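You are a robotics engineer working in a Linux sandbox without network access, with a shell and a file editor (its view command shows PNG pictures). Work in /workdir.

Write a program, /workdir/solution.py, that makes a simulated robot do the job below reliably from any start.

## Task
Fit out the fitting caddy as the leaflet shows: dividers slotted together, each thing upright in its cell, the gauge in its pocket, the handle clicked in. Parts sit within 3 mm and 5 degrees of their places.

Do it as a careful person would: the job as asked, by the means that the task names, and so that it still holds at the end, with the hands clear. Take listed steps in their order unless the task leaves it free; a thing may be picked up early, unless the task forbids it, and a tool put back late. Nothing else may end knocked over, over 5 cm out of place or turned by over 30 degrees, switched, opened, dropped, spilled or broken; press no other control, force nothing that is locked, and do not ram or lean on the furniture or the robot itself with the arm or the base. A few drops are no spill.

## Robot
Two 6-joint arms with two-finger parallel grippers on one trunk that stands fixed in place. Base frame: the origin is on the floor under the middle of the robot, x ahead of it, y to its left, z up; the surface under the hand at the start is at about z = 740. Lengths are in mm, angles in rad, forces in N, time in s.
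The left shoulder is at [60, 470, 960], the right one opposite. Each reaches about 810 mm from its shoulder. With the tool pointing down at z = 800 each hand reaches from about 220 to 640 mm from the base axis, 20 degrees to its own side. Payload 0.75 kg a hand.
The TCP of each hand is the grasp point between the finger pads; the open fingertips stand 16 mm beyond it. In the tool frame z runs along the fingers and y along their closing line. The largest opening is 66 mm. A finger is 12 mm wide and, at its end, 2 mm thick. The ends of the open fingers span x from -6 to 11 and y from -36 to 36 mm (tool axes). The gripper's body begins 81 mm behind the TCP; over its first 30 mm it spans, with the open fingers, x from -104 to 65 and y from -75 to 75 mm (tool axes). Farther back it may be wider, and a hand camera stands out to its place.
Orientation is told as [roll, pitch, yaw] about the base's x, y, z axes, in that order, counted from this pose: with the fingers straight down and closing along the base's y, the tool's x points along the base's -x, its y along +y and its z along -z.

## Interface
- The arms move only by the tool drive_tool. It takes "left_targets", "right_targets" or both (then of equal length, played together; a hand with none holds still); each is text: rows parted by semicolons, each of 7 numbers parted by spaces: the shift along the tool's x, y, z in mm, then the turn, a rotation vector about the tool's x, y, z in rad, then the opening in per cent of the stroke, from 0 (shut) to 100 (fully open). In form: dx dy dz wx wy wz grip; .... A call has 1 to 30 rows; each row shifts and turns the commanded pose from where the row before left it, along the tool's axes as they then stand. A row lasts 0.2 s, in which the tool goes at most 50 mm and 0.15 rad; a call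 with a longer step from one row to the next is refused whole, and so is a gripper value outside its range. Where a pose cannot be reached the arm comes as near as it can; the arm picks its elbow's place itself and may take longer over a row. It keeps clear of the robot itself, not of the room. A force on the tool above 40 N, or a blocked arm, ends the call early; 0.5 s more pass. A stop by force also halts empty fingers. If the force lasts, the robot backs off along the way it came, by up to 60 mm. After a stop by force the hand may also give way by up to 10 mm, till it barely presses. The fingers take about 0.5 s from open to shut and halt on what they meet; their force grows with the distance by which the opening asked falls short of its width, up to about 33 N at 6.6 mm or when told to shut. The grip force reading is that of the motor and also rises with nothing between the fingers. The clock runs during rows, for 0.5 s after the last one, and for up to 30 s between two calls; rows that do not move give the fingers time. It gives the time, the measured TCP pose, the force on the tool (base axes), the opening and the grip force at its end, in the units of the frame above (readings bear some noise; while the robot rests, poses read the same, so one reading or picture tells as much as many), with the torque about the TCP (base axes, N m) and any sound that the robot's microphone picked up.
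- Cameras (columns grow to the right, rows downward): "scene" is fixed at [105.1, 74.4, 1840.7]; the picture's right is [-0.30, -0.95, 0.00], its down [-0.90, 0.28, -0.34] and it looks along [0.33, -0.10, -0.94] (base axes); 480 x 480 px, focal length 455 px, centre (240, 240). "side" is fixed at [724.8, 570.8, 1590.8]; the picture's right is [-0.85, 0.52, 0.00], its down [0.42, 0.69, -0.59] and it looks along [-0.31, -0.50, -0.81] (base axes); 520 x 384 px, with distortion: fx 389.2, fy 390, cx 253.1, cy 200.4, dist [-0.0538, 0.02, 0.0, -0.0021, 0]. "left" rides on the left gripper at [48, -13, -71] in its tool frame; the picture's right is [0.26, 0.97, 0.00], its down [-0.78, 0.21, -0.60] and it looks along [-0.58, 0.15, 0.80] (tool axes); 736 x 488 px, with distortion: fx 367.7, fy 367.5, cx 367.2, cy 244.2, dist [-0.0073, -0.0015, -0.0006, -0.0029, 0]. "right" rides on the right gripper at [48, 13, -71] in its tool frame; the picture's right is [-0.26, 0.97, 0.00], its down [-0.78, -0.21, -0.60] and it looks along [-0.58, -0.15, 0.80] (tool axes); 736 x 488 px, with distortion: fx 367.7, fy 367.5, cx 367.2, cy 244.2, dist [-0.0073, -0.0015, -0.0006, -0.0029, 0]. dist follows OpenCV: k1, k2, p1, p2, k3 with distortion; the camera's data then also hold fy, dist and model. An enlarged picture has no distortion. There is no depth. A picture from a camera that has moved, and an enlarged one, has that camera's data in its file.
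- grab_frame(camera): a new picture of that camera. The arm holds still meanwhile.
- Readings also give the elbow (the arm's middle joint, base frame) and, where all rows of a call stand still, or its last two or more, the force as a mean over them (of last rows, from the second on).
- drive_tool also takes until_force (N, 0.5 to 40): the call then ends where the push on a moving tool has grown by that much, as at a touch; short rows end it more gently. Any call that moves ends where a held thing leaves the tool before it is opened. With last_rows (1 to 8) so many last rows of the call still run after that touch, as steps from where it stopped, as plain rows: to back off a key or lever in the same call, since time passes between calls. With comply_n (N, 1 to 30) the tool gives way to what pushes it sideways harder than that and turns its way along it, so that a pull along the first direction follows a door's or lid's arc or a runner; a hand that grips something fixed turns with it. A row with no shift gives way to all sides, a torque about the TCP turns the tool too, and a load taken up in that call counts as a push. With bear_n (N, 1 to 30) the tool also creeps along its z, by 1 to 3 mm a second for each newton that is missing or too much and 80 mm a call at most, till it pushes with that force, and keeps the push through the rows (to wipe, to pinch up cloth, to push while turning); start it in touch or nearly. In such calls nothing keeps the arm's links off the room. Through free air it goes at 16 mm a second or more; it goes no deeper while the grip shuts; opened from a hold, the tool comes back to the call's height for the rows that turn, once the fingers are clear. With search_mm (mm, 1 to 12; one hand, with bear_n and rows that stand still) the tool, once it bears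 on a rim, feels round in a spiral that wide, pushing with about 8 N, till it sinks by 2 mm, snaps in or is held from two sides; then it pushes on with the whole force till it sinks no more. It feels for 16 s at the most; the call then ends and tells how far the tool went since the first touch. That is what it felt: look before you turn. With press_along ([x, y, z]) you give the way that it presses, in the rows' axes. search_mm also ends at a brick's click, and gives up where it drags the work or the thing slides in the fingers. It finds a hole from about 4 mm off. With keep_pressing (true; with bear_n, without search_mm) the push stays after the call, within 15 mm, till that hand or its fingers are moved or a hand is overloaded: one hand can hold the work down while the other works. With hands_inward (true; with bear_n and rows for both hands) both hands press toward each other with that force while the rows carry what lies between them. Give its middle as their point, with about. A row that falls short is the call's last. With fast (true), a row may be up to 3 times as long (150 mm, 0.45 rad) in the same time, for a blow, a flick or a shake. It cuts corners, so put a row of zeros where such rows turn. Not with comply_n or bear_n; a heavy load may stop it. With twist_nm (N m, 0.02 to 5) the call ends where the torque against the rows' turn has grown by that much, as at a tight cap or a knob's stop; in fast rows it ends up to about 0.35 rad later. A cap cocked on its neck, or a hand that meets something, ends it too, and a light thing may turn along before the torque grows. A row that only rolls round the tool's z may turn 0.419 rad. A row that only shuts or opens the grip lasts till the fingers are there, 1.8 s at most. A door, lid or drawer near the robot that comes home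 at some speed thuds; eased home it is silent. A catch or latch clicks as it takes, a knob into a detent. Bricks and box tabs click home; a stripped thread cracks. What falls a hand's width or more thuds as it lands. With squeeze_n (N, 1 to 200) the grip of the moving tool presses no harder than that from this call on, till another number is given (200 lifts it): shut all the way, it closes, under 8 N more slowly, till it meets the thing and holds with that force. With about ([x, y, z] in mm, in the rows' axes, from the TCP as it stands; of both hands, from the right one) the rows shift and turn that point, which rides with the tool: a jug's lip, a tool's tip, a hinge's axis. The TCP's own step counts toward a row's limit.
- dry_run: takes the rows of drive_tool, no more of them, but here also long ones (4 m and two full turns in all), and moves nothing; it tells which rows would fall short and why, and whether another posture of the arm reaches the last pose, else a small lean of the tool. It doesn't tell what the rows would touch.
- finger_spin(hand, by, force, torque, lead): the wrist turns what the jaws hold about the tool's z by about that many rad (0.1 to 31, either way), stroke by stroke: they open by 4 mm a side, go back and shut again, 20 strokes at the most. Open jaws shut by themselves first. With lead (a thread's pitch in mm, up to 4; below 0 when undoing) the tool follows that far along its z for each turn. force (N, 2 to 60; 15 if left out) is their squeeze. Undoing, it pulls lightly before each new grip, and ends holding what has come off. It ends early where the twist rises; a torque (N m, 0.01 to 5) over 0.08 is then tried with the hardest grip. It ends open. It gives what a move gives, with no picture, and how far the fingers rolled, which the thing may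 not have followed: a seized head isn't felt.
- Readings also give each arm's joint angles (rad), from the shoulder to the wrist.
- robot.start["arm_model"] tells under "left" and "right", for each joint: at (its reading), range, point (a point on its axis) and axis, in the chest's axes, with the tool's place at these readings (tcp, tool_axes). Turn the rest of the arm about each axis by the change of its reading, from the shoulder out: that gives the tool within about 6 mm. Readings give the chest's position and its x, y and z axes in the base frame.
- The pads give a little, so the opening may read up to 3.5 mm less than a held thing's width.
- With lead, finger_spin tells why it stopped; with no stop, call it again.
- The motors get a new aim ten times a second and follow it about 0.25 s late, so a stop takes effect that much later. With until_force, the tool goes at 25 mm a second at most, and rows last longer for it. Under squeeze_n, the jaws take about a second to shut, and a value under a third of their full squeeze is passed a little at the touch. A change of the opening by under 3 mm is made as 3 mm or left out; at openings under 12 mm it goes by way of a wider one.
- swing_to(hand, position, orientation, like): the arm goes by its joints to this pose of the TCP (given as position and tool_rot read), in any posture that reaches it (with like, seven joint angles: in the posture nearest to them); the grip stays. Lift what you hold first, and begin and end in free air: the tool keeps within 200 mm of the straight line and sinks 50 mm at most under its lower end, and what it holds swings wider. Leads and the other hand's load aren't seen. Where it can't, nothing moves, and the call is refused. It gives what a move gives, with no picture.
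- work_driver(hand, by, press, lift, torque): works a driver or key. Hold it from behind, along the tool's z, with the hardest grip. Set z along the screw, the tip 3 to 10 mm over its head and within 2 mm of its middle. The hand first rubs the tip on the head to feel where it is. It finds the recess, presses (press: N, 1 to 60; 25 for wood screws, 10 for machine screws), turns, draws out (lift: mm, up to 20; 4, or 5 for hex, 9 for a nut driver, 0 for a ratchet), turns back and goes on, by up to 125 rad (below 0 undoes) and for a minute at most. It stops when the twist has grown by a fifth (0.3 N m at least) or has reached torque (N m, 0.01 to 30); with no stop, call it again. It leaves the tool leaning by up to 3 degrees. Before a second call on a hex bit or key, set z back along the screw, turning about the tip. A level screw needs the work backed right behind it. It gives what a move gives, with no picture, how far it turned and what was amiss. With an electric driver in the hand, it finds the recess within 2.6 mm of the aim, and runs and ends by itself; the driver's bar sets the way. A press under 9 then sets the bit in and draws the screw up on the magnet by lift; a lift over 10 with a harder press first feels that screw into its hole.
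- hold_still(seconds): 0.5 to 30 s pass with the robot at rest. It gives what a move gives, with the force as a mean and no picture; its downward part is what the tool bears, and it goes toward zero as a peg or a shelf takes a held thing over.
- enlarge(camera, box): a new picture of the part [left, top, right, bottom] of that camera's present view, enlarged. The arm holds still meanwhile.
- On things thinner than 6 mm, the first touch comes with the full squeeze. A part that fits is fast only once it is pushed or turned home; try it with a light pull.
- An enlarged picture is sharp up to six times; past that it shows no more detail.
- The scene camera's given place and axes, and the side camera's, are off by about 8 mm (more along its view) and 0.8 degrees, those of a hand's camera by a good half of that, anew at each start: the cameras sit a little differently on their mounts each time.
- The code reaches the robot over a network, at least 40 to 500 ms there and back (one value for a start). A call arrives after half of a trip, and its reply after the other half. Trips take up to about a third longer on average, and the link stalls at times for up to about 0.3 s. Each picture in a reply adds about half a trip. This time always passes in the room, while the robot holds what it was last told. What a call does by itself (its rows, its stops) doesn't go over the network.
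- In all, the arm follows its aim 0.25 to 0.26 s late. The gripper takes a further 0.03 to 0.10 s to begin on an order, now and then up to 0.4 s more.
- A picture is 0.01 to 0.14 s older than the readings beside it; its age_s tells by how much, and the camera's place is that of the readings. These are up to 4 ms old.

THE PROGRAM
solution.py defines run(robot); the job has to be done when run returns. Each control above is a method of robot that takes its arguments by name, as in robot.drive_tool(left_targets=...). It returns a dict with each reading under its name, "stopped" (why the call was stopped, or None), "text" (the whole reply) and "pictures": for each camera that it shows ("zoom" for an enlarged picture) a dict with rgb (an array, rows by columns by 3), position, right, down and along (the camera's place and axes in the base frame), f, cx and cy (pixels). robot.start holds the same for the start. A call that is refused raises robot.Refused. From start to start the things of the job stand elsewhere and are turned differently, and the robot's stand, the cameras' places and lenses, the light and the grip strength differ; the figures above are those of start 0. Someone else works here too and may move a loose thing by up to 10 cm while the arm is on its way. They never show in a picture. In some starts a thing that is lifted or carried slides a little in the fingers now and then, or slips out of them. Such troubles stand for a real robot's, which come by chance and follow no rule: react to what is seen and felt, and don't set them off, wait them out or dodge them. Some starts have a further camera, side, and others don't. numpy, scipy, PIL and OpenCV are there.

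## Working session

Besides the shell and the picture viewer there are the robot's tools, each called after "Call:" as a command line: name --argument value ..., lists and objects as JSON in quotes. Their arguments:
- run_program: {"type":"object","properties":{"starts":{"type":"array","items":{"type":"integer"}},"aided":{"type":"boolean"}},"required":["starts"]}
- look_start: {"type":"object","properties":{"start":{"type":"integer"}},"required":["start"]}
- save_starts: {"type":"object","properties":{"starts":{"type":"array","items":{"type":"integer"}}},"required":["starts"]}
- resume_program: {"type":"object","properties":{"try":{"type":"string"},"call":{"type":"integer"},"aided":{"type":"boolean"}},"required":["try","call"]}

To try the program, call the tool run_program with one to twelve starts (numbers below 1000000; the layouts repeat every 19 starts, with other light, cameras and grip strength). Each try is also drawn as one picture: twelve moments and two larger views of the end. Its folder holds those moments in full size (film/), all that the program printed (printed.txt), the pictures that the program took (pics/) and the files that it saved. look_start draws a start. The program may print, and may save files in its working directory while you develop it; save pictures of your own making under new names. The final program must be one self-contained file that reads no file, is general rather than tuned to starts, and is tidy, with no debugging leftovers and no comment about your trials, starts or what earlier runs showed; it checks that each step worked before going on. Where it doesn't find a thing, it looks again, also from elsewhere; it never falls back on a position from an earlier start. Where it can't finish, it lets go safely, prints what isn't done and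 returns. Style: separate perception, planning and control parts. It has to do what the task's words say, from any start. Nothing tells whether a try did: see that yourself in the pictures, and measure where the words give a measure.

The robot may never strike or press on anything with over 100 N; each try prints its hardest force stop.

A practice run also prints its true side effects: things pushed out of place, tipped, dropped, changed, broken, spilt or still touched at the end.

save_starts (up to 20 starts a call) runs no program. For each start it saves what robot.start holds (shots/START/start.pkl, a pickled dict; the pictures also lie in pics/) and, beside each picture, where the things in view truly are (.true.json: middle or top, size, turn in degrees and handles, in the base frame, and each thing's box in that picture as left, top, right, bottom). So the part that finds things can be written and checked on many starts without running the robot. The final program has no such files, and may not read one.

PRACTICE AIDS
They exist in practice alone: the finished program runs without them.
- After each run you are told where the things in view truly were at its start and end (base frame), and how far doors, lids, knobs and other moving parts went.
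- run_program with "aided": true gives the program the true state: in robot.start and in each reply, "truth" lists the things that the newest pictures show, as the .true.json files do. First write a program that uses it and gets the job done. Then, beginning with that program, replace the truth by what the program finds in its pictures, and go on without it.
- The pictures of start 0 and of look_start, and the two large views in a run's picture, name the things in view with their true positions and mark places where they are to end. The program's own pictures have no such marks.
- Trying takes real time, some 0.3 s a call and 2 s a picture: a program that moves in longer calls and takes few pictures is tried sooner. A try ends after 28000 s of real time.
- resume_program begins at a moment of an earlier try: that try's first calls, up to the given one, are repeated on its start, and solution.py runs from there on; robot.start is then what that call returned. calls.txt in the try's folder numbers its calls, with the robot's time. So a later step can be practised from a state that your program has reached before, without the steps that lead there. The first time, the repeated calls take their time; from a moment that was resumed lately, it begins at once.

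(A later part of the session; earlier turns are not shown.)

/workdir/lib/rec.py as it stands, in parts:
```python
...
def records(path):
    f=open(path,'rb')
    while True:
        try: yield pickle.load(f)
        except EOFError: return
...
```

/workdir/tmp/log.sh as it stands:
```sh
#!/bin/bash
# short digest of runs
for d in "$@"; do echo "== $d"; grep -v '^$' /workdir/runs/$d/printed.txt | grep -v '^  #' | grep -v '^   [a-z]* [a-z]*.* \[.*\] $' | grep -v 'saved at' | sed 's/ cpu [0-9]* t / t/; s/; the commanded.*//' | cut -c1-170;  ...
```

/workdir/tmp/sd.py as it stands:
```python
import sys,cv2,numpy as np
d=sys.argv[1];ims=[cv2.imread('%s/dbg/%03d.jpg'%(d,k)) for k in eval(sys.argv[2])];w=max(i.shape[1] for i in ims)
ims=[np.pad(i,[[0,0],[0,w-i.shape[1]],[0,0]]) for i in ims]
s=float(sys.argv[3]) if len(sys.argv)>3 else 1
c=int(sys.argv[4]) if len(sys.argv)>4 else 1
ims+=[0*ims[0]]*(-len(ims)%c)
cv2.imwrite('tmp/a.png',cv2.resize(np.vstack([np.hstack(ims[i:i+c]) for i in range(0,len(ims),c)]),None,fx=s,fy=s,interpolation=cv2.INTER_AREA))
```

Call:
run_program --starts '[58,43,46,44]'

```text
start 58: the program ran to its end; ended at 1962 s after 839 calls; force stops 0; side effects: none; picture: runs/028_start58/film.png
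truly, at the start (base frame, mm): fitting caddy middle [402.0, 47.0, 758.0], turned -92.0 degrees; long divider middle [555.0, 300.0, 760.0], turned -87.0 degrees; long divider middle [681.0, 307.0, 760.0], turned -87.0 degrees; short divider middle [513.0, 298.0, 760.0], turned -87.0 degrees; short divider middle [597.0, 302.0, 760.0], turned -87.0 degrees; short divider middle [639.0, 305.0, 760.0], turned -87.0 degrees; hem gauge middle [471.0, 296.0, 762.0], turned -87.0 degrees; thread reel middle [535.0, -151.0, 767.0], turned 120.0 degrees; thread reel middle [505.0, -234.0, 767.0], turned -74.0 degrees; thread reel middle [553.0, -448.0, 767.0], turned 138.0 degrees; thread reel middle [343.0, -261.0, 767.0], turned 129.0 degrees; thread reel middle [440.0, -166.0, 767.0], turned 27.0 degrees; thread reel middle [618.0, -327.0, 767.0], turned -140.0 degrees; needle case middle [540.0, -74.0, 768.0], turned -117.0 degrees; button pot middle [348.0, -326.0, 764.0], turned 166.0 degrees; pincushion middle [455.0, -354.0, 765.0], turned 44.0 degrees
truly, at the end (base frame, mm): fitting caddy middle [402.0, 47.0, 758.0], turned -92.0 degrees; long divider middle [381.0, 48.0, 760.0], turned -92.0 degrees; long divider middle [433.0, 46.0, 760.0], turned -92.0 degrees; short divider middle [409.0, 98.0, 760.0], turned -2.0 degrees; short divider middle [407.0, 46.0, 760.0], turned -2.0 degrees; short divider middle [406.0, -5.0, 760.0], turned -2.0 degrees; hem gauge middle [314.0, 49.0, 778.0], turned -92.0 degrees; thread reel middle [462.0, 123.0, 773.0], turned -153.0 degrees; thread reel middle [461.0, 72.0, 773.0], turned -17.0 degrees; thread reel middle [457.0, 19.0, 773.0], turned -178.0 degrees; thread reel middle [456.0, -34.0, 773.0], turned 122.0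 degrees; thread reel middle [411.0, 125.0, 773.0], turned 114.0 degrees; thread reel middle [409.0, 73.0, 773.0], turned -97.0 degrees; needle case middle [406.0, 21.0, 775.0], turned -105.0 degrees; button pot middle [405.0, -32.0, 770.0], turned -179.0 degrees; pincushion middle [358.0, 126.0, 771.0], turned 132.0 degrees
   0.49   74 [-0.4  0.6  0.5  0.1  0.3  0.1] 
   short divider 1  0.45   87 [ 0.1  0.1  0.8  0.2 -0.1 -0.1] 
   short divider 2  0.44   72 [ 0.3 -0.4  0.6 -0.2 -0.2  0.1] 
   short divider 3  0.40   68 [ 0.6 -0.1  0.4 -0.1 -0.1 -0.1] 
   black reel       0.58  119 [ 0.5 -0.3  0.   0.   0.  -0. ] 
   blue reel        0.59  113 [ 1.5 -0.5  0.   0.   0.  -0. ] 
   grey reel        0.51  116 [-0.3  0.1  0.   0.   0.   0. ] 
   white reel       0.39  145 [-0.4 -0.7  0.   0.   0.  -0. ] 
   red reel         0.57  220 [ 1.  -0.3  0.   0.   0.   0. ] 
   purple reel      0.53  206 [ 0.6 -0.5  0.   0.   0.   0. ] 
   needle case      0.29   68 [ 0.2  0.5  0.   0.   0.  -0. ] 
   button pot       0.44  168 [ 0.  -1.2  0.   0.   0.   0. ] 
   pincushion       0.51  143 [ 0.1  0.2  0.   0.   0.  -0. ] 
   yellow pot       0.47   95 [ 0.   0.2  0.   0.   0.  -0. ] 
   chalk box        0.42   67 [ 0.1 -0.1  0.   0.   0.   0.9] 
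   pin pot          0.47  188 [ 0.4  0.1  0.   0.   0.  -0. ] 
   gauge            0.65   92 [ 0.7  0.4 -0.2  0.2  0.2  0.1] 
   handle           0.62  287 [ 0.  -0.  -0.   0.1  0.1 -0. ] 
  saved at call 837
  saved at call 839
{'swing_to': (2, 3), 'grab_frame': (155, 195), 'enlarge': (154, 218), 'drive_tool': (528, 1661)}
UNDONE [] calls 839 t 1962 real 2251 cpu 166

start 43: the program ran to its end; ended at 1438 s after 790 calls; force stops 0; side effects: none; picture: runs/028_start43/film.png
truly, at the start (base frame, mm): fitting caddy middle [485.0, 11.0, 758.0], turned -94.0 degrees; long divider middle [532.0, 288.0, 760.0], turned -73.0 degrees; long divider middle [653.0, 324.0, 760.0], turned -73.0 degrees; short divider middle [492.0, 276.0, 760.0], turned -73.0 degrees; short divider middle [572.0, 300.0, 760.0], turned -73.0 degrees; short divider middle [613.0, 312.0, 760.0], turned -73.0 degrees; hem gauge middle [452.0, 264.0, 762.0], turned -73.0 degrees; thread reel middle [379.0, -396.0, 767.0], turned 166.0 degrees; thread reel middle [366.0, -181.0, 767.0], turned -147.0 degrees; thread reel middle [633.0, -154.0, 767.0], turned 9.0 degrees; thread reel middle [649.0, -416.0, 767.0], turned -53.0 degrees; thread reel middle [398.0, -299.0, 767.0], turned 140.0 degrees; thread reel middle [566.0, -322.0, 767.0], turned -168.0 degrees; needle case middle [507.0, -270.0, 768.0], turned 176.0 degrees; button pot middle [462.0, -478.0, 764.0], turned -104.0 degrees; pincushion middle [537.0, -444.0, 765.0], turned 119.0 degrees
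truly, at the end (base frame, mm): fitting caddy middle [486.0, 11.0, 758.0], turned -95.0 degrees; long divider middle [465.0, 13.0, 760.0], turned -95.0 degrees; long divider middle [517.0, 9.0, 760.0], turned -95.0 degrees; short divider middle [495.0, 62.0, 760.0], turned -5.0 degrees; short divider middle [491.0, 10.0, 760.0], turned -5.0 degrees; short divider middle [487.0, -41.0, 760.0], turned -5.0 degrees; hem gauge middle [399.0, 19.0, 778.0], turned -95.0 degrees; thread reel middle [548.0, 83.0, 773.0], turned -152.0 degrees; thread reel middle [545.0, 32.0, 773.0], turned -46.0 degrees; thread reel middle [540.0, -18.0, 773.0], turned 21.0 degrees; thread reel middle [536.0, -71.0, 773.0], turned -12.0 degrees; thread reel middle [499.0, 88.0, 773.0], turned -89.0 degrees; thread reel middle [493.0, 38.0, 773.0], turned -142.0 degrees; needle case middle [489.0, -15.0, 775.0], turned -158.0 degrees; button pot middle [485.0, -66.0, 770.0], turned -63.0 degrees; pincushion middle [447.0, 94.0, 771.0], turned -110.0 degrees
 0.1] 
   long divider 2   0.52   48 [ 0.   0.6 -0.4  0.6  0.  -0. ] 
   short divider 1  0.42   57 [-0.  -0.2  0.3  0.2 -0.1  0. ] 
   short divider 2  0.48   46 [ 0.2 -0.5  0.1 -0.2 -0.1  0.1] 
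   short divider 3  0.47   49 [ 0.2 -0.4  0.1 -0.2  0.1  0.1] 
   black reel       0.58  131 [ 0.4 -1.5  0.   0.   0.   0. ] 
   blue reel        0.57  124 [-0.4 -0.4  0.   0.   0.   0. ] 
   grey reel        0.54  114 [1.  1.5 0.  0.  0.  0. ] 
   white reel       0.37  132 [ 0.2  0.5  0.   0.   0.  -0. ] 
   red reel         0.62  150 [ 0.5 -0.6  0.   0.   0.  -0. ] 
   purple reel      0.59  139 [0.8 0.9 0.  0.  0.  0. ] 
   needle case      0.39   56 [0.3 1.5 0.  0.  0.  0. ] 
   button pot       0.41  126 [ 0.7 -0.1  0.   0.   0.   0. ] 
   pincushion       0.47  114 [1.2 0.9 0.  0.  0.  0. ] 
   yellow pot       0.44   76 [ 1.2  0.5  0.   0.   0.  -0. ] 
   chalk box        0.34   56 [-0.6  0.3  0.   0.   0.   0.7] 
   pin pot          0.39  175 [-0.4 -0.2  0.   0.   0.   0. ] 
   gauge            0.55   76 [-0.7  0.3 -0.3  0.2  0.2  0. ] 
   handle           0.60  236 [-0.1  0.3 -0.1  0.5 -0.1 -0.1] 
  saved at call 788
  saved at call 790
{'swing_to': (2, 3), 'grab_frame': (157, 148), 'enlarge': (143, 138), 'drive_tool': (488, 1334)}
UNDONE [] calls 790 t 1438 real 1798 cpu 165

start 46: the program ran to its end; ended at 1550 s after 793 calls; force stops 0; side effects: none; picture: runs/028_start46/film.png
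truly, at the start (base frame, mm): fitting caddy middle [444.0, -15.0, 758.0], turned -91.0 degrees; long divider middle [398.0, 247.0, 760.0], turned -69.0 degrees; long divider middle [516.0, 292.0, 760.0], turned -69.0 degrees; short divider middle [359.0, 232.0, 760.0], turned -69.0 degrees; short divider middle [437.0, 262.0, 760.0], turned -69.0 degrees; short divider middle [477.0, 277.0, 760.0], turned -69.0 degrees; hem gauge middle [320.0, 217.0, 762.0], turned -69.0 degrees; thread reel middle [433.0, -417.0, 767.0], turned -46.0 degrees; thread reel middle [469.0, -302.0, 767.0], turned -161.0 degrees; thread reel middle [620.0, -556.0, 767.0], turned -93.0 degrees; thread reel middle [593.0, -458.0, 767.0], turned 97.0 degrees; thread reel middle [337.0, -216.0, 767.0], turned -83.0 degrees; thread reel middle [442.0, -209.0, 767.0], turned -179.0 degrees; needle case middle [634.0, -220.0, 768.0], turned -38.0 degrees; button pot middle [670.0, -468.0, 764.0], turned 108.0 degrees; pincushion middle [564.0, -384.0, 765.0], turned -76.0 degrees
truly, at the end (base frame, mm): fitting caddy middle [445.0, -16.0, 758.0], turned -91.0 degrees; long divider middle [424.0, -16.0, 760.0], turned -91.0 degrees; long divider middle [476.0, -16.0, 760.0], turned -91.0 degrees; short divider middle [451.0, 36.0, 760.0], turned -1.0 degrees; short divider middle [450.0, -16.0, 760.0], turned -1.0 degrees; short divider middle [449.0, -68.0, 760.0], turned -1.0 degrees; hem gauge middle [358.0, -15.0, 778.0], turned -91.0 degrees; thread reel middle [504.0, 61.0, 773.0], turned 89.0 degrees; thread reel middle [502.0, 10.0, 773.0], turned -101.0 degrees; thread reel middle [502.0, -42.0, 773.0], turned -34.0 degrees; thread reel middle [501.0, -94.0, 773.0], turned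 142.0 degrees; thread reel middle [452.0, 62.0, 773.0], turned -128.0 degrees; thread reel middle [451.0, 11.0, 773.0], turned -150.0 degrees; needle case middle [449.0, -40.0, 775.0], turned -23.0 degrees; button pot middle [450.0, -93.0, 770.0], turned 152.0 degrees; pincushion middle [402.0, 63.0, 771.0], turned -46.0 degrees
c741 appro71 sup 0.84 all 0.64 [-23.4  -8.9 -41.9   6.5  -0.1  -3.2]
  #133 c749 appro78 sup 0.74 all 0.55 [-5.6  8.4 -6.9  6.5 -0.3 -3.9]
  #134 c753 appro78 sup 0.73 all 0.54 [-5.1  9.4 -6.   6.2 -0.2 -3.8]
  #135 c757 appro78 sup 0.72 all 0.55 [-4.3 10.6 -4.7  6.1 -0.3 -4. ]
  #136 c765 slot_187 sup 0.56/0.70 all 0.54/0.60 gap 20.0 sl [ 1.7 -0.   1.6 -1.3  0.3  1.2] [ 0.  -0.2 67.3  1.6 -2.1 -0.5]
  #137 c773 slot_199 sup 0.49/0.77 all 0.52/0.61 gap 20.0 sl [ 1.8 -0.1  1.6 -1.3  0.3  1.1] [ 0.8 -1.3 36.1 -0.2 -2.3  0. ]
  #138 c780 slot_199 sup 0.50/0.78 all 0.51/0.61 gap 20.0 sl [ 1.8 -0.1  1.8 -1.4  0.3  1.1] [ 0.3  0.3 32.6 -0.  -2.   0.3]
  #139 c783 slot_205 sup 0.52/0.75 all 0.50/0.60 gap 20.0 sl [ 1.5 -0.1  2.  -1.7  0.3  1.1] [ 0.1  0.5 22.3  0.6 -2.1 -0. ]
  #140 c786 slot_205 sup 0.51/0.74 all 0.48/0.61 gap 20.0 sl [ 1.4 -0.1  2.1 -1.8  0.2  1.1] [ 0.1  1.  12.   0.4 -0.6 -0. ]
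  #141 c789 slot_209 sup 0.54/0.72 all 0.46/0.61 gap 20.0 sl [ 1.4 -0.2  2.  -1.8  0.8  0.9] [ 0.5 -0.2  0.7  0.1  0.1 -0.1]
  #142 c793 slot_212 sup 0.68/0.77 all 0.56/0.62 [-0.1  0.   1.  -0.2  0.1 -0.2]
  saved at call 793
END too many tries
{'swing_to': (2, 3), 'grab_frame': (150, 143), 'enlarge': (156, 140), 'drive_tool': (485, 1415)}
UNDONE ['handle'] calls 793 t 1549 real 1863 cpu 154

start 44: the program ran to its end; ended at 1640 s after 943 calls; force stops 0; side effects: none; picture: runs/028_start44/film.png
truly, at the start (base frame, mm): fitting caddy middle [435.0, 82.0, 758.0], turned 90.0 degrees; long divider middle [501.0, 386.0, 760.0], turned -111.0 degrees; long divider middle [618.0, 340.0, 760.0], turned -111.0 degrees; short divider middle [462.0, 401.0, 760.0], turned -111.0 degrees; short divider middle [540.0, 371.0, 760.0], turned -111.0 degrees; short divider middle [579.0, 355.0, 760.0], turned -111.0 degrees; hem gauge middle [423.0, 416.0, 762.0], turned -111.0 degrees; thread reel middle [475.0, -342.0, 767.0], turned 22.0 degrees; thread reel middle [555.0, -387.0, 767.0], turned -30.0 degrees; thread reel middle [353.0, -170.0, 767.0], turned -40.0 degrees; thread reel middle [397.0, -103.0, 767.0], turned -117.0 degrees; thread reel middle [335.0, -399.0, 767.0], turned -91.0 degrees; thread reel middle [597.0, -224.0, 767.0], turned 85.0 degrees; needle case middle [504.0, -181.0, 768.0], turned 166.0 degrees; button pot middle [395.0, -234.0, 764.0], turned -98.0 degrees; pincushion middle [393.0, -364.0, 765.0], turned -95.0 degrees
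truly, at the end (base frame, mm): fitting caddy middle [439.0, 81.0, 758.0], turned 89.0 degrees; long divider middle [460.0, 81.0, 760.0], turned 89.0 degrees; long divider middle [408.0, 81.0, 760.0], turned -91.0 degrees; short divider middle [434.0, 29.0, 760.0], turned 180.0 degrees; short divider middle [434.0, 81.0, 760.0], turned 179.0 degrees; short divider middle [435.0, 133.0, 760.0], turned 179.0 degrees; hem gauge middle [527.0, 81.0, 778.0], turned -91.0 degrees; thread reel middle [382.0, 3.0, 773.0], turned 67.0 degrees; thread reel middle [382.0, 57.0, 773.0], turned 16.0 degrees; thread reel middle [382.0, 108.0, 773.0], turned -70.0 degrees; thread reel middle [382.0, 159.0, 773.0], turned -132.0 degrees; thread reel middle [434.0, 4.0, 773.0], turned -106.0 degrees; thread reel middle [433.0, 55.0, 773.0], turned 100.0 degrees; needle case middle [435.0, 106.0, 775.0], turned -135.0 degrees; button pot middle [436.0, 158.0, 770.0], turned -56.0 degrees; pincushion middle [486.0, 4.0, 771.0], turned -95.0 degrees
ool; the commanded pose is now the measured one
Trying again: the right arm was stopped: stopped in row 6 (right hand): the held thing left the tool; the commanded pose is now the measured one.
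REVIEW c880
   found handle [251. -20. 740.] tilt 0 moved ?
  saved at call 891
handle left direct cost 0.3 lean 0 x 0 cpu 176 t 1577
  #169 c893 appro71 sup 0.00 all 0.22 [ -2.5  -0.8 -39.8  -0.1   0.4  -0.6]
Trying again: the handle is not where it should be.
REVIEW c894
  saved at call 904
handle left direct cost 0.3 lean 0 x 0 cpu 178 t 1593
  #170 c906 appro71 sup 0.01 all 0.23 [ -3.   -1.6 -37.9   0.1   0.4  -0.2]
Trying again: the handle is not where it should be.
REVIEW c907
  saved at call 917
handle left direct cost 0.3 lean 0 x 0 cpu 180 t 1608
  #171 c919 appro71 sup 0.01 all 0.23 [ -3.2  -1.4 -38.5  -0.    0.4   0.1]
Trying again: the handle is not where it should be.
REVIEW c920
  saved at call 930
handle left direct cost 0.3 lean 0 x 0 cpu 182 t 1624
  #172 c932 appro71 sup 0.01 all 0.24 [ -3.7  -1.3 -38.   -0.    0.3   0.2]
Trying again: the handle is not where it should be.
REVIEW c933
  saved at call 943
END too many tries
{'swing_to': (3, 3), 'grab_frame': (181, 142), 'enlarge': (183, 124), 'drive_tool': (576, 1469)}
UNDONE ['handle'] calls 943 t 1639 real 1929 cpu 184
```

```bash
cd /workdir; tmp/log.sh $(ls runs | grep ^028)
```

```text
== 028_start43
long divider 1 left direct cost 2.1 lean 12 x -36 t4
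long divider 2 left direct cost 5.0 lean 28 x -36 t79
short divider 1 left direct cost 1.8 lean 12 x 0 t160
short divider 2 left direct cost 2.9 lean 12 x -48 t216
short divider 3 left direct cost 5.9 lean 28 x -48 t299
black reel right HANDOVER cost 7.8 lean 0 x 0 t387
black reel left direct cost 4.6 lean 41 x 0 t440
Trying again: the black reel is not where it should be.
REVIEW c253
   found black reel [ 448. -208.  740.] tilt 0 moved 85
black reel right HANDOVER cost 7.9 lean 0 x 0 t464
black reel left direct cost 4.6 lean 41 x 0 t521
blue reel right direct cost 4.4 lean 41 x 0 t574
grey reel right direct cost 2.2 lean 28 x 0 t647
white reel right direct cost 1.0 lean 21 x 0 t706
red reel right direct cost 5.4 lean 41 x 0 t762
purple reel right direct cost 2.2 lean 28 x 0 t827
needle case right direct cost 1.0 lean 21 x 0 t880
button pot right direct cost 0.7 lean 12 x 0 t925
pincushion right direct cost 6.4 lean 41 x 0 t984
yellow pot right direct cost 2.1 lean 21 x 0 t1051
chalk box right direct cost 3.5 lean 28 x 0 t1109
pin pot right direct cost 1.0 lean 0 x 0 t1159
INSPECT #133 c695  caddy 0.49
gauge left direct cost 1.2 lean 0 x 0 t1244
handle left direct cost 9.0 lean 57 x -0 t1321
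   press -6.0 force [-2.1  4.  10.2] moved [-0.6  0.1 -0.5  0.2  0.2 -0.3] gap 11.5 None
   press -11.0 force [ 1.8 -1.4 14.4] moved [-1.2  0.4 -1.4  0.1  0.3 -0.4] gap 12.5 snap
   press 0.0 force [-3.1  3.8 -3.9] moved [-0.7  0.8 -0.8  0.2  0.1 -0.4] gap 11.0 None
INSPECT #153 c788  caddy 0.50
{'swing_to': (2, 3), 'grab_frame': (157, 148), 'enlarge': (143, 138), 'drive_tool': (488, 1334)}
UNDONE [] calls 790 t 1438 real 1798 cpu 165
== 028_start44
long divider 1 left direct cost 1.2 lean 0 x -15 t4
long divider 2 left direct cost 1.8 lean 0 x 15 t92
short divider 1 left direct cost 1.5 lean 12 x 0 t165
short divider 2 left direct cost 0.8 lean 0 x 0 t230
short divider 3 left direct cost 0.8 lean 0 x 0 t283
black reel right direct cost 0.5 lean 12 x 0 t352
blue reel right direct cost 1.0 lean 21 x 0 t416
grey reel right direct cost 2.3 lean 28 x 0 t471
white reel left direct cost 2.7 lean 28 x 0 t527
red reel right direct cost 0.7 lean 12 x 0 t622
purple reel right direct cost 1.7 lean 21 x 0 t688
needle case right HANDOVER cost 4.2 lean 0 x 0 t736
needle case left direct cost 1.0 lean 21 x 0 t777
button pot right HANDOVER cost 4.7 lean 0 x 0 t838
button pot left direct cost 1.5 lean 21 x 0 t892
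pincushion right direct cost 6.6 lean 12 x 0 t946
yellow pot right HANDOVER cost 4.9 lean 0 x 0 t1019
yellow pot left direct cost 1.7 lean 21 x 0 t1072
chalk box right HANDOVER cost 5.2 lean 0 x 0 t1130
chalk box left direct cost 1.9 lean 21 x 0 t1193
pin pot right HANDOVER cost 5.3 lean 0 x 0 t1253
pin pot left direct cost 2.1 lean 21 x 0 t1310
pin pot left direct cost 2.1 lean 0 x 0 t1376
INSPECT #156 c819  caddy 0.46
gauge left direct cost 2.9 lean -12 x 0 t1441
handle right direct cost 4.8 lean 46 x 0 t1519
   STOP 879 stopped in row 6 (right hand): the held thing left the tool
Trying again: the right arm was stopped: stopped in row 6 (right hand): the held thing left the tool
REVIEW c880
   found handle [251. -20. 740.] tilt 0 moved ?
handle left direct cost 0.3 lean 0 x 0 t1577
Trying again: the handle is not where it should be.
REVIEW c894
handle left direct cost 0.3 lean 0 x 0 t1593
Trying again: the handle is not where it should be.
REVIEW c907
handle left direct cost 0.3 lean 0 x 0 t1608
Trying again: the handle is not where it should be.
REVIEW c920
handle left direct cost 0.3 lean 0 x 0 t1624
Trying again: the handle is not where it should be.
REVIEW c933
END too many tries
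{'swing_to': (3, 3), 'grab_frame': (181, 142), 'enlarge': (183, 124), 'drive_tool': (576, 1469)}
UNDONE ['handle'] calls 943 t 1639 real 1929 cpu 184
== 028_start46
long divider 1 left direct cost 1.9 lean 12 x -15 t5
long divider 2 left direct cost 3.3 lean 21 x -36 t82
short divider 1 left direct cost 1.3 lean 12 x 0 t141
short divider 2 left direct cost 3.2 lean 12 x -48 t218
short divider 3 left direct cost 9.0 lean 35 x -48 t281
black reel right direct cost 4.4 lean 41 x 0 t366
blue reel right direct cost 2.1 lean 28 x 0 t445
grey reel right direct cost 0.9 lean 21 x 0 t496
white reel right direct cost 0.5 lean 12 x 0 t551
red reel right direct cost 2.7 lean 28 x 0 t606
purple reel right direct cost 0.9 lean 21 x 0 t672
needle case right direct cost 1.1 lean 21 x 0 t728
button pot right direct cost 1.2 lean 21 x 0 t795
pincushion right direct cost 2.8 lean 21 x 0 t856
yellow pot right direct cost 1.5 lean 12 x 0 t924
chalk box right direct cost 0.7 lean 0 x 0 t1017
pin pot right direct cost 1.0 lean 0 x 0 t1115
INSPECT #118 c624  caddy 0.56
gauge left direct cost 1.2 lean 0 x 0 t1210
handle right direct cost 3.8 lean 40 x 0 t1302
Trying again: the fingers landed on something at the handle.
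REVIEW c675
handle right direct cost 3.7 lean 40 x 0 t1340
Trying again: the fingers landed on something at the handle.
REVIEW c693
handle right direct cost 3.7 lean 40 x 0 t1368
Trying again: the fingers landed on something at the handle.
REVIEW c711
handle right direct cost 3.7 lean 40 x 0 t1394
Trying again: the fingers landed on something at the handle.
REVIEW c728
handle right direct cost 3.7 lean 40 x 0 t1419
END too many tries
{'swing_to': (2, 3), 'grab_frame': (150, 143), 'enlarge': (156, 140), 'drive_tool': (485, 1415)}
UNDONE ['handle'] calls 793 t 1549 real 1863 cpu 154
== 028_start58
long divider 1 left direct cost 1.1 lean 0 x 15 t6
SLIDE RACK -65.0
long divider 2 left direct cost 1.9 lean 12 x -15 t159
short divider 1 left direct cost 0.7 lean 0 x 0 t240
short divider 2 left direct cost 0.7 lean 0 x 0 t326
short divider 3 left direct cost 1.6 lean 12 x 0 t420
black reel right direct cost 5.3 lean 41 x 0 t534
blue reel right direct cost 2.5 lean 28 x 0 t657
grey reel right direct cost 0.9 lean 21 x 0 t733
white reel right direct cost 0.5 lean 12 x 0 t827
Trying again: the white reel is not where it should be.
REVIEW c358
   found white reel [ 429. -284.  740.] tilt 0 moved 89
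white reel right direct cost 0.5 lean 12 x 0 t853
red reel right direct cost 3.5 lean 35 x 0 t942
purple reel right direct cost 1.2 lean 21 x 0 t1026
needle case right direct cost 1.0 lean 21 x 0 t1109
button pot right direct cost 0.6 lean 0 x 0 t1188
Trying again: the button pot caught on something.
REVIEW c536
pincushion right direct cost 5.5 lean 28 x 0 t1328
Trying again: the pincushion caught on something.
REVIEW c598
yellow pot right direct cost 1.7 lean 21 x 0 t1453
chalk box right direct cost 1.0 lean 0 x 0 t1522
pin pot right direct cost 1.0 lean 0 x 0 t1607
INSPECT #127 c737  caddy 0.54
SLIDE RACK 61.421949234877395
gauge left direct cost 1.1 lean 0 x 0 t1740
handle left direct cost 3.1 lean 36 x 0 t1826
   press -6.0 force [ 4.4 -4.8 12.7] moved [-0.1 -0.  -1.2 -0.1  0.2  0. ] gap 11.1 snap
   press 0.0 force [-5.8  8.  -2.9] moved [-0.4  0.3 -0.3  0.   0.2  0. ] gap 11.1 None
INSPECT #149 c837  caddy 0.53
{'swing_to': (2, 3), 'grab_frame': (155, 195), 'enlarge': (154, 218), 'drive_tool': (528, 1661)}
UNDONE [] calls 839 t 1962 real 2251 cpu 166
```

```bash
cd /workdir; sed -n '/handle right/,$p' runs/028_start44/printed.txt | head -24 | cut -c1-150; sed -n '/handle right/,$p' runs/028_start46/printed.txt | head -32 | cut -c1-150; sed -n '/button pot right/,/yellow pot/p' runs/028_start58/printed.txt | cut -c1-150
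```

```text
handle right direct cost 4.8 lean 46 x 0 cpu 173 t 1519
  #165 c864 appro71 sup 0.77 all 0.55 [-11.  -32.3 -27.7   0.1  -0.4   0.2]
  #166 c868 appro78 sup 0.66 all 0.55 [-1.6  5.  -1.6  1.8  0.  -0.8]
  #167 c872 appro78 sup 0.69 all 0.55 [-3.5  1.6 -3.2  2.3 -0.4 -2.2]
  #168 c876 appro78 sup 0.69 all 0.54 [-3.5 -0.2 -4.4  2.6 -0.2 -2.9]
   STOP 879 stopped in row 6 (right hand): the held thing left the tool; the commanded pose is now the measured one
Trying again: the right arm was stopped: stopped in row 6 (right hand): the held thing left the tool; the commanded pose is now the measured one.
REVIEW c880
   found handle [251. -20. 740.] tilt 0 moved ?
  saved at call 891
handle left direct cost 0.3 lean 0 x 0 cpu 176 t 1577
  #169 c893 appro71 sup 0.00 all 0.22 [ -2.5  -0.8 -39.8  -0.1   0.4  -0.6]
Trying again: the handle is not where it should be.
REVIEW c894
  saved at call 904
handle left direct cost 0.3 lean 0 x 0 cpu 178 t 1593
  #170 c906 appro71 sup 0.01 all 0.23 [ -3.   -1.6 -37.9   0.1   0.4  -0.2]
Trying again: the handle is not where it should be.
REVIEW c907
  saved at call 917
handle left direct cost 0.3 lean 0 x 0 cpu 180 t 1608
  #171 c919 appro71 sup 0.01 all 0.23 [ -3.2  -1.4 -38.5  -0.    0.4   0.1]
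Trying again: the handle is not where it should be.
REVIEW c920
handle right direct cost 3.8 lean 40 x 0 cpu 137 t 1302
  #128 c670 appro71 sup 0.83 all 0.62 [-21.5 -26.9 -32.9   0.2  -0.4  -0.1]
Trying again: the fingers landed on something at the handle.
REVIEW c675
  saved at call 686
handle right direct cost 3.7 lean 40 x 0 cpu 138 t 1340
  #129 c689 appro71 sup 0.83 all 0.63 [-22.6  -9.4 -41.7   6.3   0.2  -3. ]
Trying again: the fingers landed on something at the handle.
REVIEW c693
  saved at call 704
handle right direct cost 3.7 lean 40 x 0 cpu 140 t 1368
  #130 c707 appro71 sup 0.83 all 0.63 [-23.2  -9.8 -42.7   6.4  -0.1  -3. ]
Trying again: the fingers landed on something at the handle.
REVIEW c711
  saved at call 721
handle right direct cost 3.7 lean 40 x 0 cpu 141 t 1394
  #131 c724 appro71 sup 0.84 all 0.64 [-23.1  -8.5 -41.5   6.2   0.1  -3.2]
Trying again: the fingers landed on something at the handle.
REVIEW c728
  saved at call 738
handle right direct cost 3.7 lean 40 x 0 cpu 143 t 1419
  #132 c741 appro71 sup 0.84 all 0.64 [-23.4  -8.9 -41.9   6.5  -0.1  -3.2]
  #133 c749 appro78 sup 0.74 all 0.55 [-5.6  8.4 -6.9  6.5 -0.3 -3.9]
  #134 c753 appro78 sup 0.73 all 0.54 [-5.1  9.4 -6.   6.2 -0.2 -3.8]
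  #135 c757 appro78 sup 0.72 all 0.55 [-4.3 10.6 -4.7  6.1 -0.3 -4. ]
  #136 c765 slot_187 sup 0.56/0.70 all 0.54/0.60 gap 20.0 sl [ 1.7 -0.   1.6 -1.3  0.3  1.2] [ 0.  -0.2 67.3  1.6 -2.1 -0.5]
  #137 c773 slot_199 sup 0.49/0.77 all 0.52/0.61 gap 20.0 sl [ 1.8 -0.1  1.6 -1.3  0.3  1.1] [ 0.8 -1.3 36.1 -0.2 -2.3  0. ]
  #138 c780 slot_199 sup 0.50/0.78 all 0.51/0.61 gap 20.0 sl [ 1.8 -0.1  1.8 -1.4  0.3  1.1] [ 0.3  0.3 32.6 -0.  -2.   0.3]
  #139 c783 slot_205 sup 0.52/0.75 all 0.50/0.60 gap 20.0 sl [ 1.5 -0.1  2.  -1.7  0.3  1.1] [ 0.1  0.5 22.3  0.6 -2.1 -0. ]
  #140 c786 slot_205 sup 0.51/0.74 all 0.48/0.61 gap 20.0 sl [ 1.4 -0.1  2.1 -1.8  0.2  1.1] [ 0.1  1.  12.   0.4 -0.6 -0. ]
  #141 c789 slot_209 sup 0.54/0.72 all 0.46/0.61 gap 20.0 sl [ 1.4 -0.2  2.  -1.8  0.8  0.9] [ 0.5 -0.2  0.7  0.1  0.1 -0.1]
  #142 c793 slot_212 sup 0.68/0.77 all 0.56/0.62 [-0.1  0.   1.  -0.2  0.1 -0.2]
button pot right direct cost 0.6 lean 0 x 0 cpu 103 t 1188
  #94 c517 appro71 sup 0.69 all 0.72 [ -0.5   1.6 -46.7  -0.1  -0.1   0.2]
  #95 c521 appro78 sup 0.60 all 0.66 [-1.  -0.1 -1.8 -0.3 -0.2  0. ]
  #96 c530 set_d144 sup 0.55/0.52 all 0.48/0.58 gap 37.0 sl [ 1.5 -0.   1.1 -0.4  0.7 -0. ] [ 2.   2.1 63.6  0.3  0.5 -0. ]
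Trying again: the button pot caught on something.
REVIEW c536
  saved at call 546
  #97 c552 set_d144 sup 0.55/0.51 all 0.48/0.58 gap 37.4 sl [ 1.8 -0.3 -0.  -3.3 -1.5 -0.3] [ 2.8  1.4 69.1  3.  -2.5  0.1]
  #98 c559 set_d149 sup 0.59/0.46 all 0.56/0.55 gap 37.4 sl [ 2.  -0.3 -0.3 -3.7 -1.5 -0.3] [ 0.4  0.   5.3  0.3  0.1 -0. ]
  #99 c562 set_d154 sup 0.60/0.46 all 0.56/0.54 gap 37.4 sl [ 2.  -0.3 -0.3 -3.9 -1.5 -0.3] [ 2.5  0.4  1.6  0.5 -0.6  0. ]
  #100 c570 set_d154 sup 0.60/0.47 all 0.56/0.54 gap 37.4 sl [ 2.1 -0.3 -0.5 -4.  -1.1 -0.3] [-0.4 -1.   0.3 -0.1  0.3  0. ]
  #101 c574 set_d162 sup 0.63/0.50 all 0.54/0.55 [ 0.2 -1.1  0.   0.   0.   0. ]
  saved at call 574
pincushion right direct cost 5.5 lean 28 x 0 cpu 114 t 1328
  #102 c579 appro71 sup 0.65 all 0.71 [-22.9   2.5 -43.2  -0.5  -0.3  -0.1]
  #103 c583 appro78 sup 0.69 all 0.71 [-1.3  0.7 -0.3 -0.3  0.  -0. ]
  #104 c592 set_d144 sup 0.57/0.69 all 0.60/0.55 gap 35.5 sl [ 0.  -0.1 -0.9 -0.2 -0.1  0.1] [ 1.7  0.2 62.2 -0.  -0.2 -0. ]
Trying again: the pincushion caught on something.
REVIEW c598
  saved at call 608
  #105 c614 set_d144 sup 0.58/0.70 all 0.60/0.55 gap 35.5 sl [-0.4 -0.3 -0.6 -0.8  3.4  0.3] [-0.4  2.4 66.3  0.9  3.  -0. ]
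  #106 c620 set_d149 sup 0.57/0.55 all 0.61/0.56 gap 35.5 sl [-0.4 -0.2 -0.5 -1.2  3.2  0.4] [ 1.2  0.7  8.7  0.8 -0.6  0. ]
  #107 c625 set_d154 sup 0.55/0.56 all 0.61/0.56 gap 35.5 sl [-0.2 -0.3 -0.7 -1.2  3.3  0.4] [-0.1 -0.   0.2  0.   0.1 -0. ]
  #108 c629 set_d162 sup 0.47/0.52 all 0.59/0.56 [ 0.2 -0.1  0.   0.   0.   0. ]
  saved at call 629
yellow pot right direct cost 1.7 lean 21 x 0 cpu 121 t 1453
```

View /workdir/runs/028_start44/film.png

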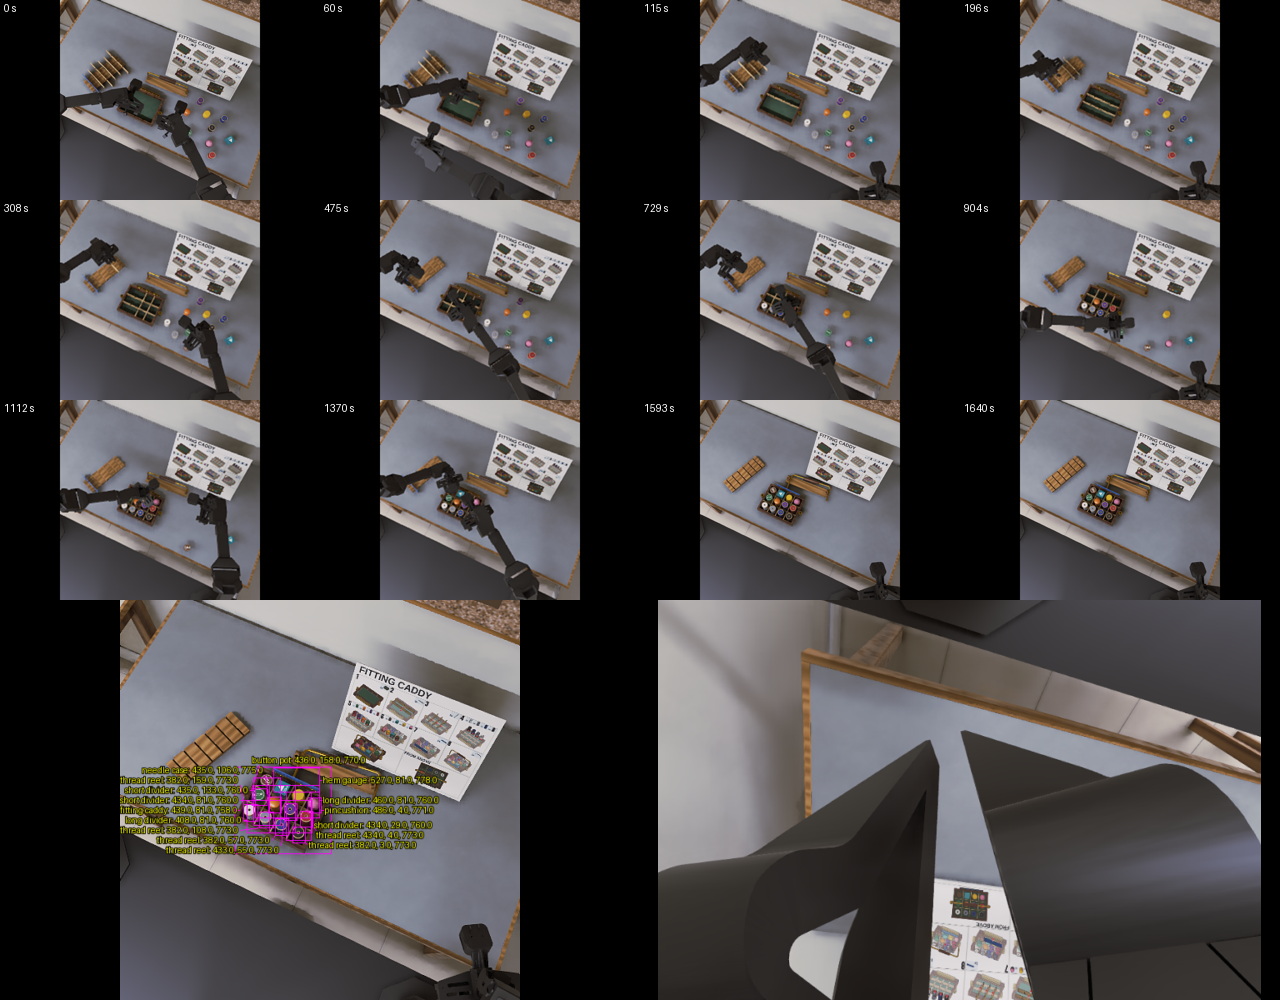

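```bash
cd /workdir; export OMP_NUM_THREADS=1; cat > tmp/calls.py <<'EOF'
import sys;sys.path[:0]=['/workdir/lib']
from dbg import *
a,b=int(sys.argv[2]),int(sys.argv[3])
for i,(n,k,r) in enumerate(rec.records(f'/workdir/runs/{sys.argv[1]}/rec.pkl')):
    if i>b: break
    if i>=a and n=='drive_tool':
        s='left' if 'left_targets' in k else 'right';rows=k[s+'_targets'].split(';')
        print(i,s,len(rows),'t %.1f'%r['t'],r[s+'_position'],(np.array(r[s+'_tool_rot'])/DEG).round(1),'F',r[s+'_ft_force'],'gap',r[s+'_finger_gap'],r.get('heard',''),r['stopped'] or '')
    elif i>=a: print(i,n,k.get('camera'))
EOF
python tmp/calls.py 028_start58 526 562; python tmp/calls.py 028_start58 590 598; python tmp/sd.py runs/028_start44 "[165,166,167,168]" 0.9 2
```

```text
526 right 6 t 1224.8 [407.9, -24.0, 863.9] [ 2.6 -0.9 41.1] F [-2.1, -1.8, 3.8] gap 37.0  
527 left 30 t 1232.2 [150.4, 49.5, 973.7] [  6.1 -11.9 -20.5] F [-1.0, 12.9, -1.6] gap 65.9  
528 left 8 t 1234.8 [102.2, -7.3, 977.4] [ -3.1 -16.8  -6.8] F [1.0, 13.7, -2.0] gap 65.9  
529 grab_frame right
530 enlarge left
531 right 6 t 1239.8 [408.7, -22.6, 839.0] [ 2.6 -1.3 41.1] F [0.3, 1.5, 4.4] gap 37.0  
532 right 13 t 1243.5 [408.8, -24.2, 837.4] [ 2.3 -1.3 41.2] F [-2.7, -2.7, -3.3] gap 37.0  
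533 right 13 t 1247.2 [409.3, -23.6, 840.7] [ 2.4 -1.7 41.2] F [-8.6, -10.0, -2.8] gap 37.0  
534 right 5 t 1249.2 [410.9, -21.3, 832.6] [ 2.5 -2.2 41.2] F [0.8, 0.8, 3.4] gap 37.0  
535 right 6 t 1251.4 [412.0, -23.5, 822.6] [ 2.5 -2.5 40.6] F [8.4, 10.4, 9.9] gap 37.4  
536 right 11 t 1254.7 [413.4, -21.7, 868.9] [ 2.6 -2.8 40.9] F [2.5, 3.2, -7.6] gap 37.4  
537 left 25 t 1260.7 [172.5, 473.8, 1125.5] [ -0.4   0.1 -28.8] F [-2.3, 1.0, -7.1] gap 65.9  
538 grab_frame scene
539 enlarge scene
540 enlarge scene
541 enlarge scene
542 enlarge scene
543 enlarge scene
544 enlarge scene
545 enlarge scene
546 enlarge scene
547 right 6 t 1270.6 [415.0, -19.3, 917.5] [ 2.7 -3.3 40.9] F [3.7, 3.8, -6.6] gap 37.4  
548 right 3 t 1272.3 [409.4, -25.3, 917.8] [ 2.4 -1.9 40.9] F [15.6, 19.4, -2.6] gap 37.4  
549 right 6 t 1274.6 [408.1, -26.1, 867.9] [ 2.4 -1.7 40.8] F [1.0, 0.7, 4.2] gap 37.4  
550 left 26 t 1281.0 [103.9, -7.1, 977.8] [ -3.7 -16.6  -6.5] F [0.6, 12.3, -1.9] gap 65.9  
551 grab_frame right
552 enlarge left
553 right 7 t 1286.1 [407.1, -24.0, 837.0] [-0.3  0.4 40.6] F [-13.6, -17.8, -0.1] gap 37.4  
554 right 13 t 1289.8 [406.8, -24.6, 832.4] [-0.6  0.7 40.6] F [4.2, 5.9, -3.7] gap 37.4  
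555 right 4 t 1291.7 [405.8, -25.4, 822.5] [-0.5  1.  40.6] F [-6.6, -8.9, 2.7] gap 37.4  
556 right 4 t 1293.5 [406.1, -24.8, 815.4] [-0.5  0.7 40.6] F [-0.7, -1.1, 3.4] gap 37.4  
557 right 5 t 1295.5 [407.1, -25.1, 802.8] [-0.8  0.9 40.3] F [-1.3, -1.8, 3.7] gap 37.4  
558 grab_frame right
559 enlarge left
560 right 4 t 1299.7 [408.1, -24.6, 797.6] [-0.8  0.4 40.4] F [1.5, 0.6, 4.0] gap 37.4  
561 grab_frame right
562 enlarge left
590 left 20 t 1378.6 [555.0, 342.2, 970.3] [  -3.3  -10.2 -131.1] F [-17.7, 4.4, -3.0] gap 65.9  
591 grab_frame right
592 enlarge left
593 right 6 t 1383.5 [359.4, 128.3, 830.7] [  3.3 -28.6  39.5] F [1.3, 2.4, 4.9] gap 35.5  
594 right 13 t 1387.0 [360.7, 130.4, 838.1] [  3.4 -28.9  39.4] F [-1.9, -3.1, 0.5] gap 35.5  
595 right 13 t 1390.7 [360.7, 129.9, 836.5] [  3.2 -28.9  39.6] F [-0.9, -0.1, 1.3] gap 35.5  
596 right 5 t 1392.7 [360.7, 130.5, 823.7] [  3.3 -28.9  39.6] F [1.3, 3.0, 3.2] gap 35.5  
597 right 5 t 1394.8 [362.0, 130.9, 820.2] [  3.4 -29.3  39.2] F [1.8, 3.0, 10.1] gap 35.5  
598 right 11 t 1398.2 [362.0, 131.9, 861.7] [  3.6 -29.5  39.2] F [2.0, 5.7, -7.9] gap 35.9  
```

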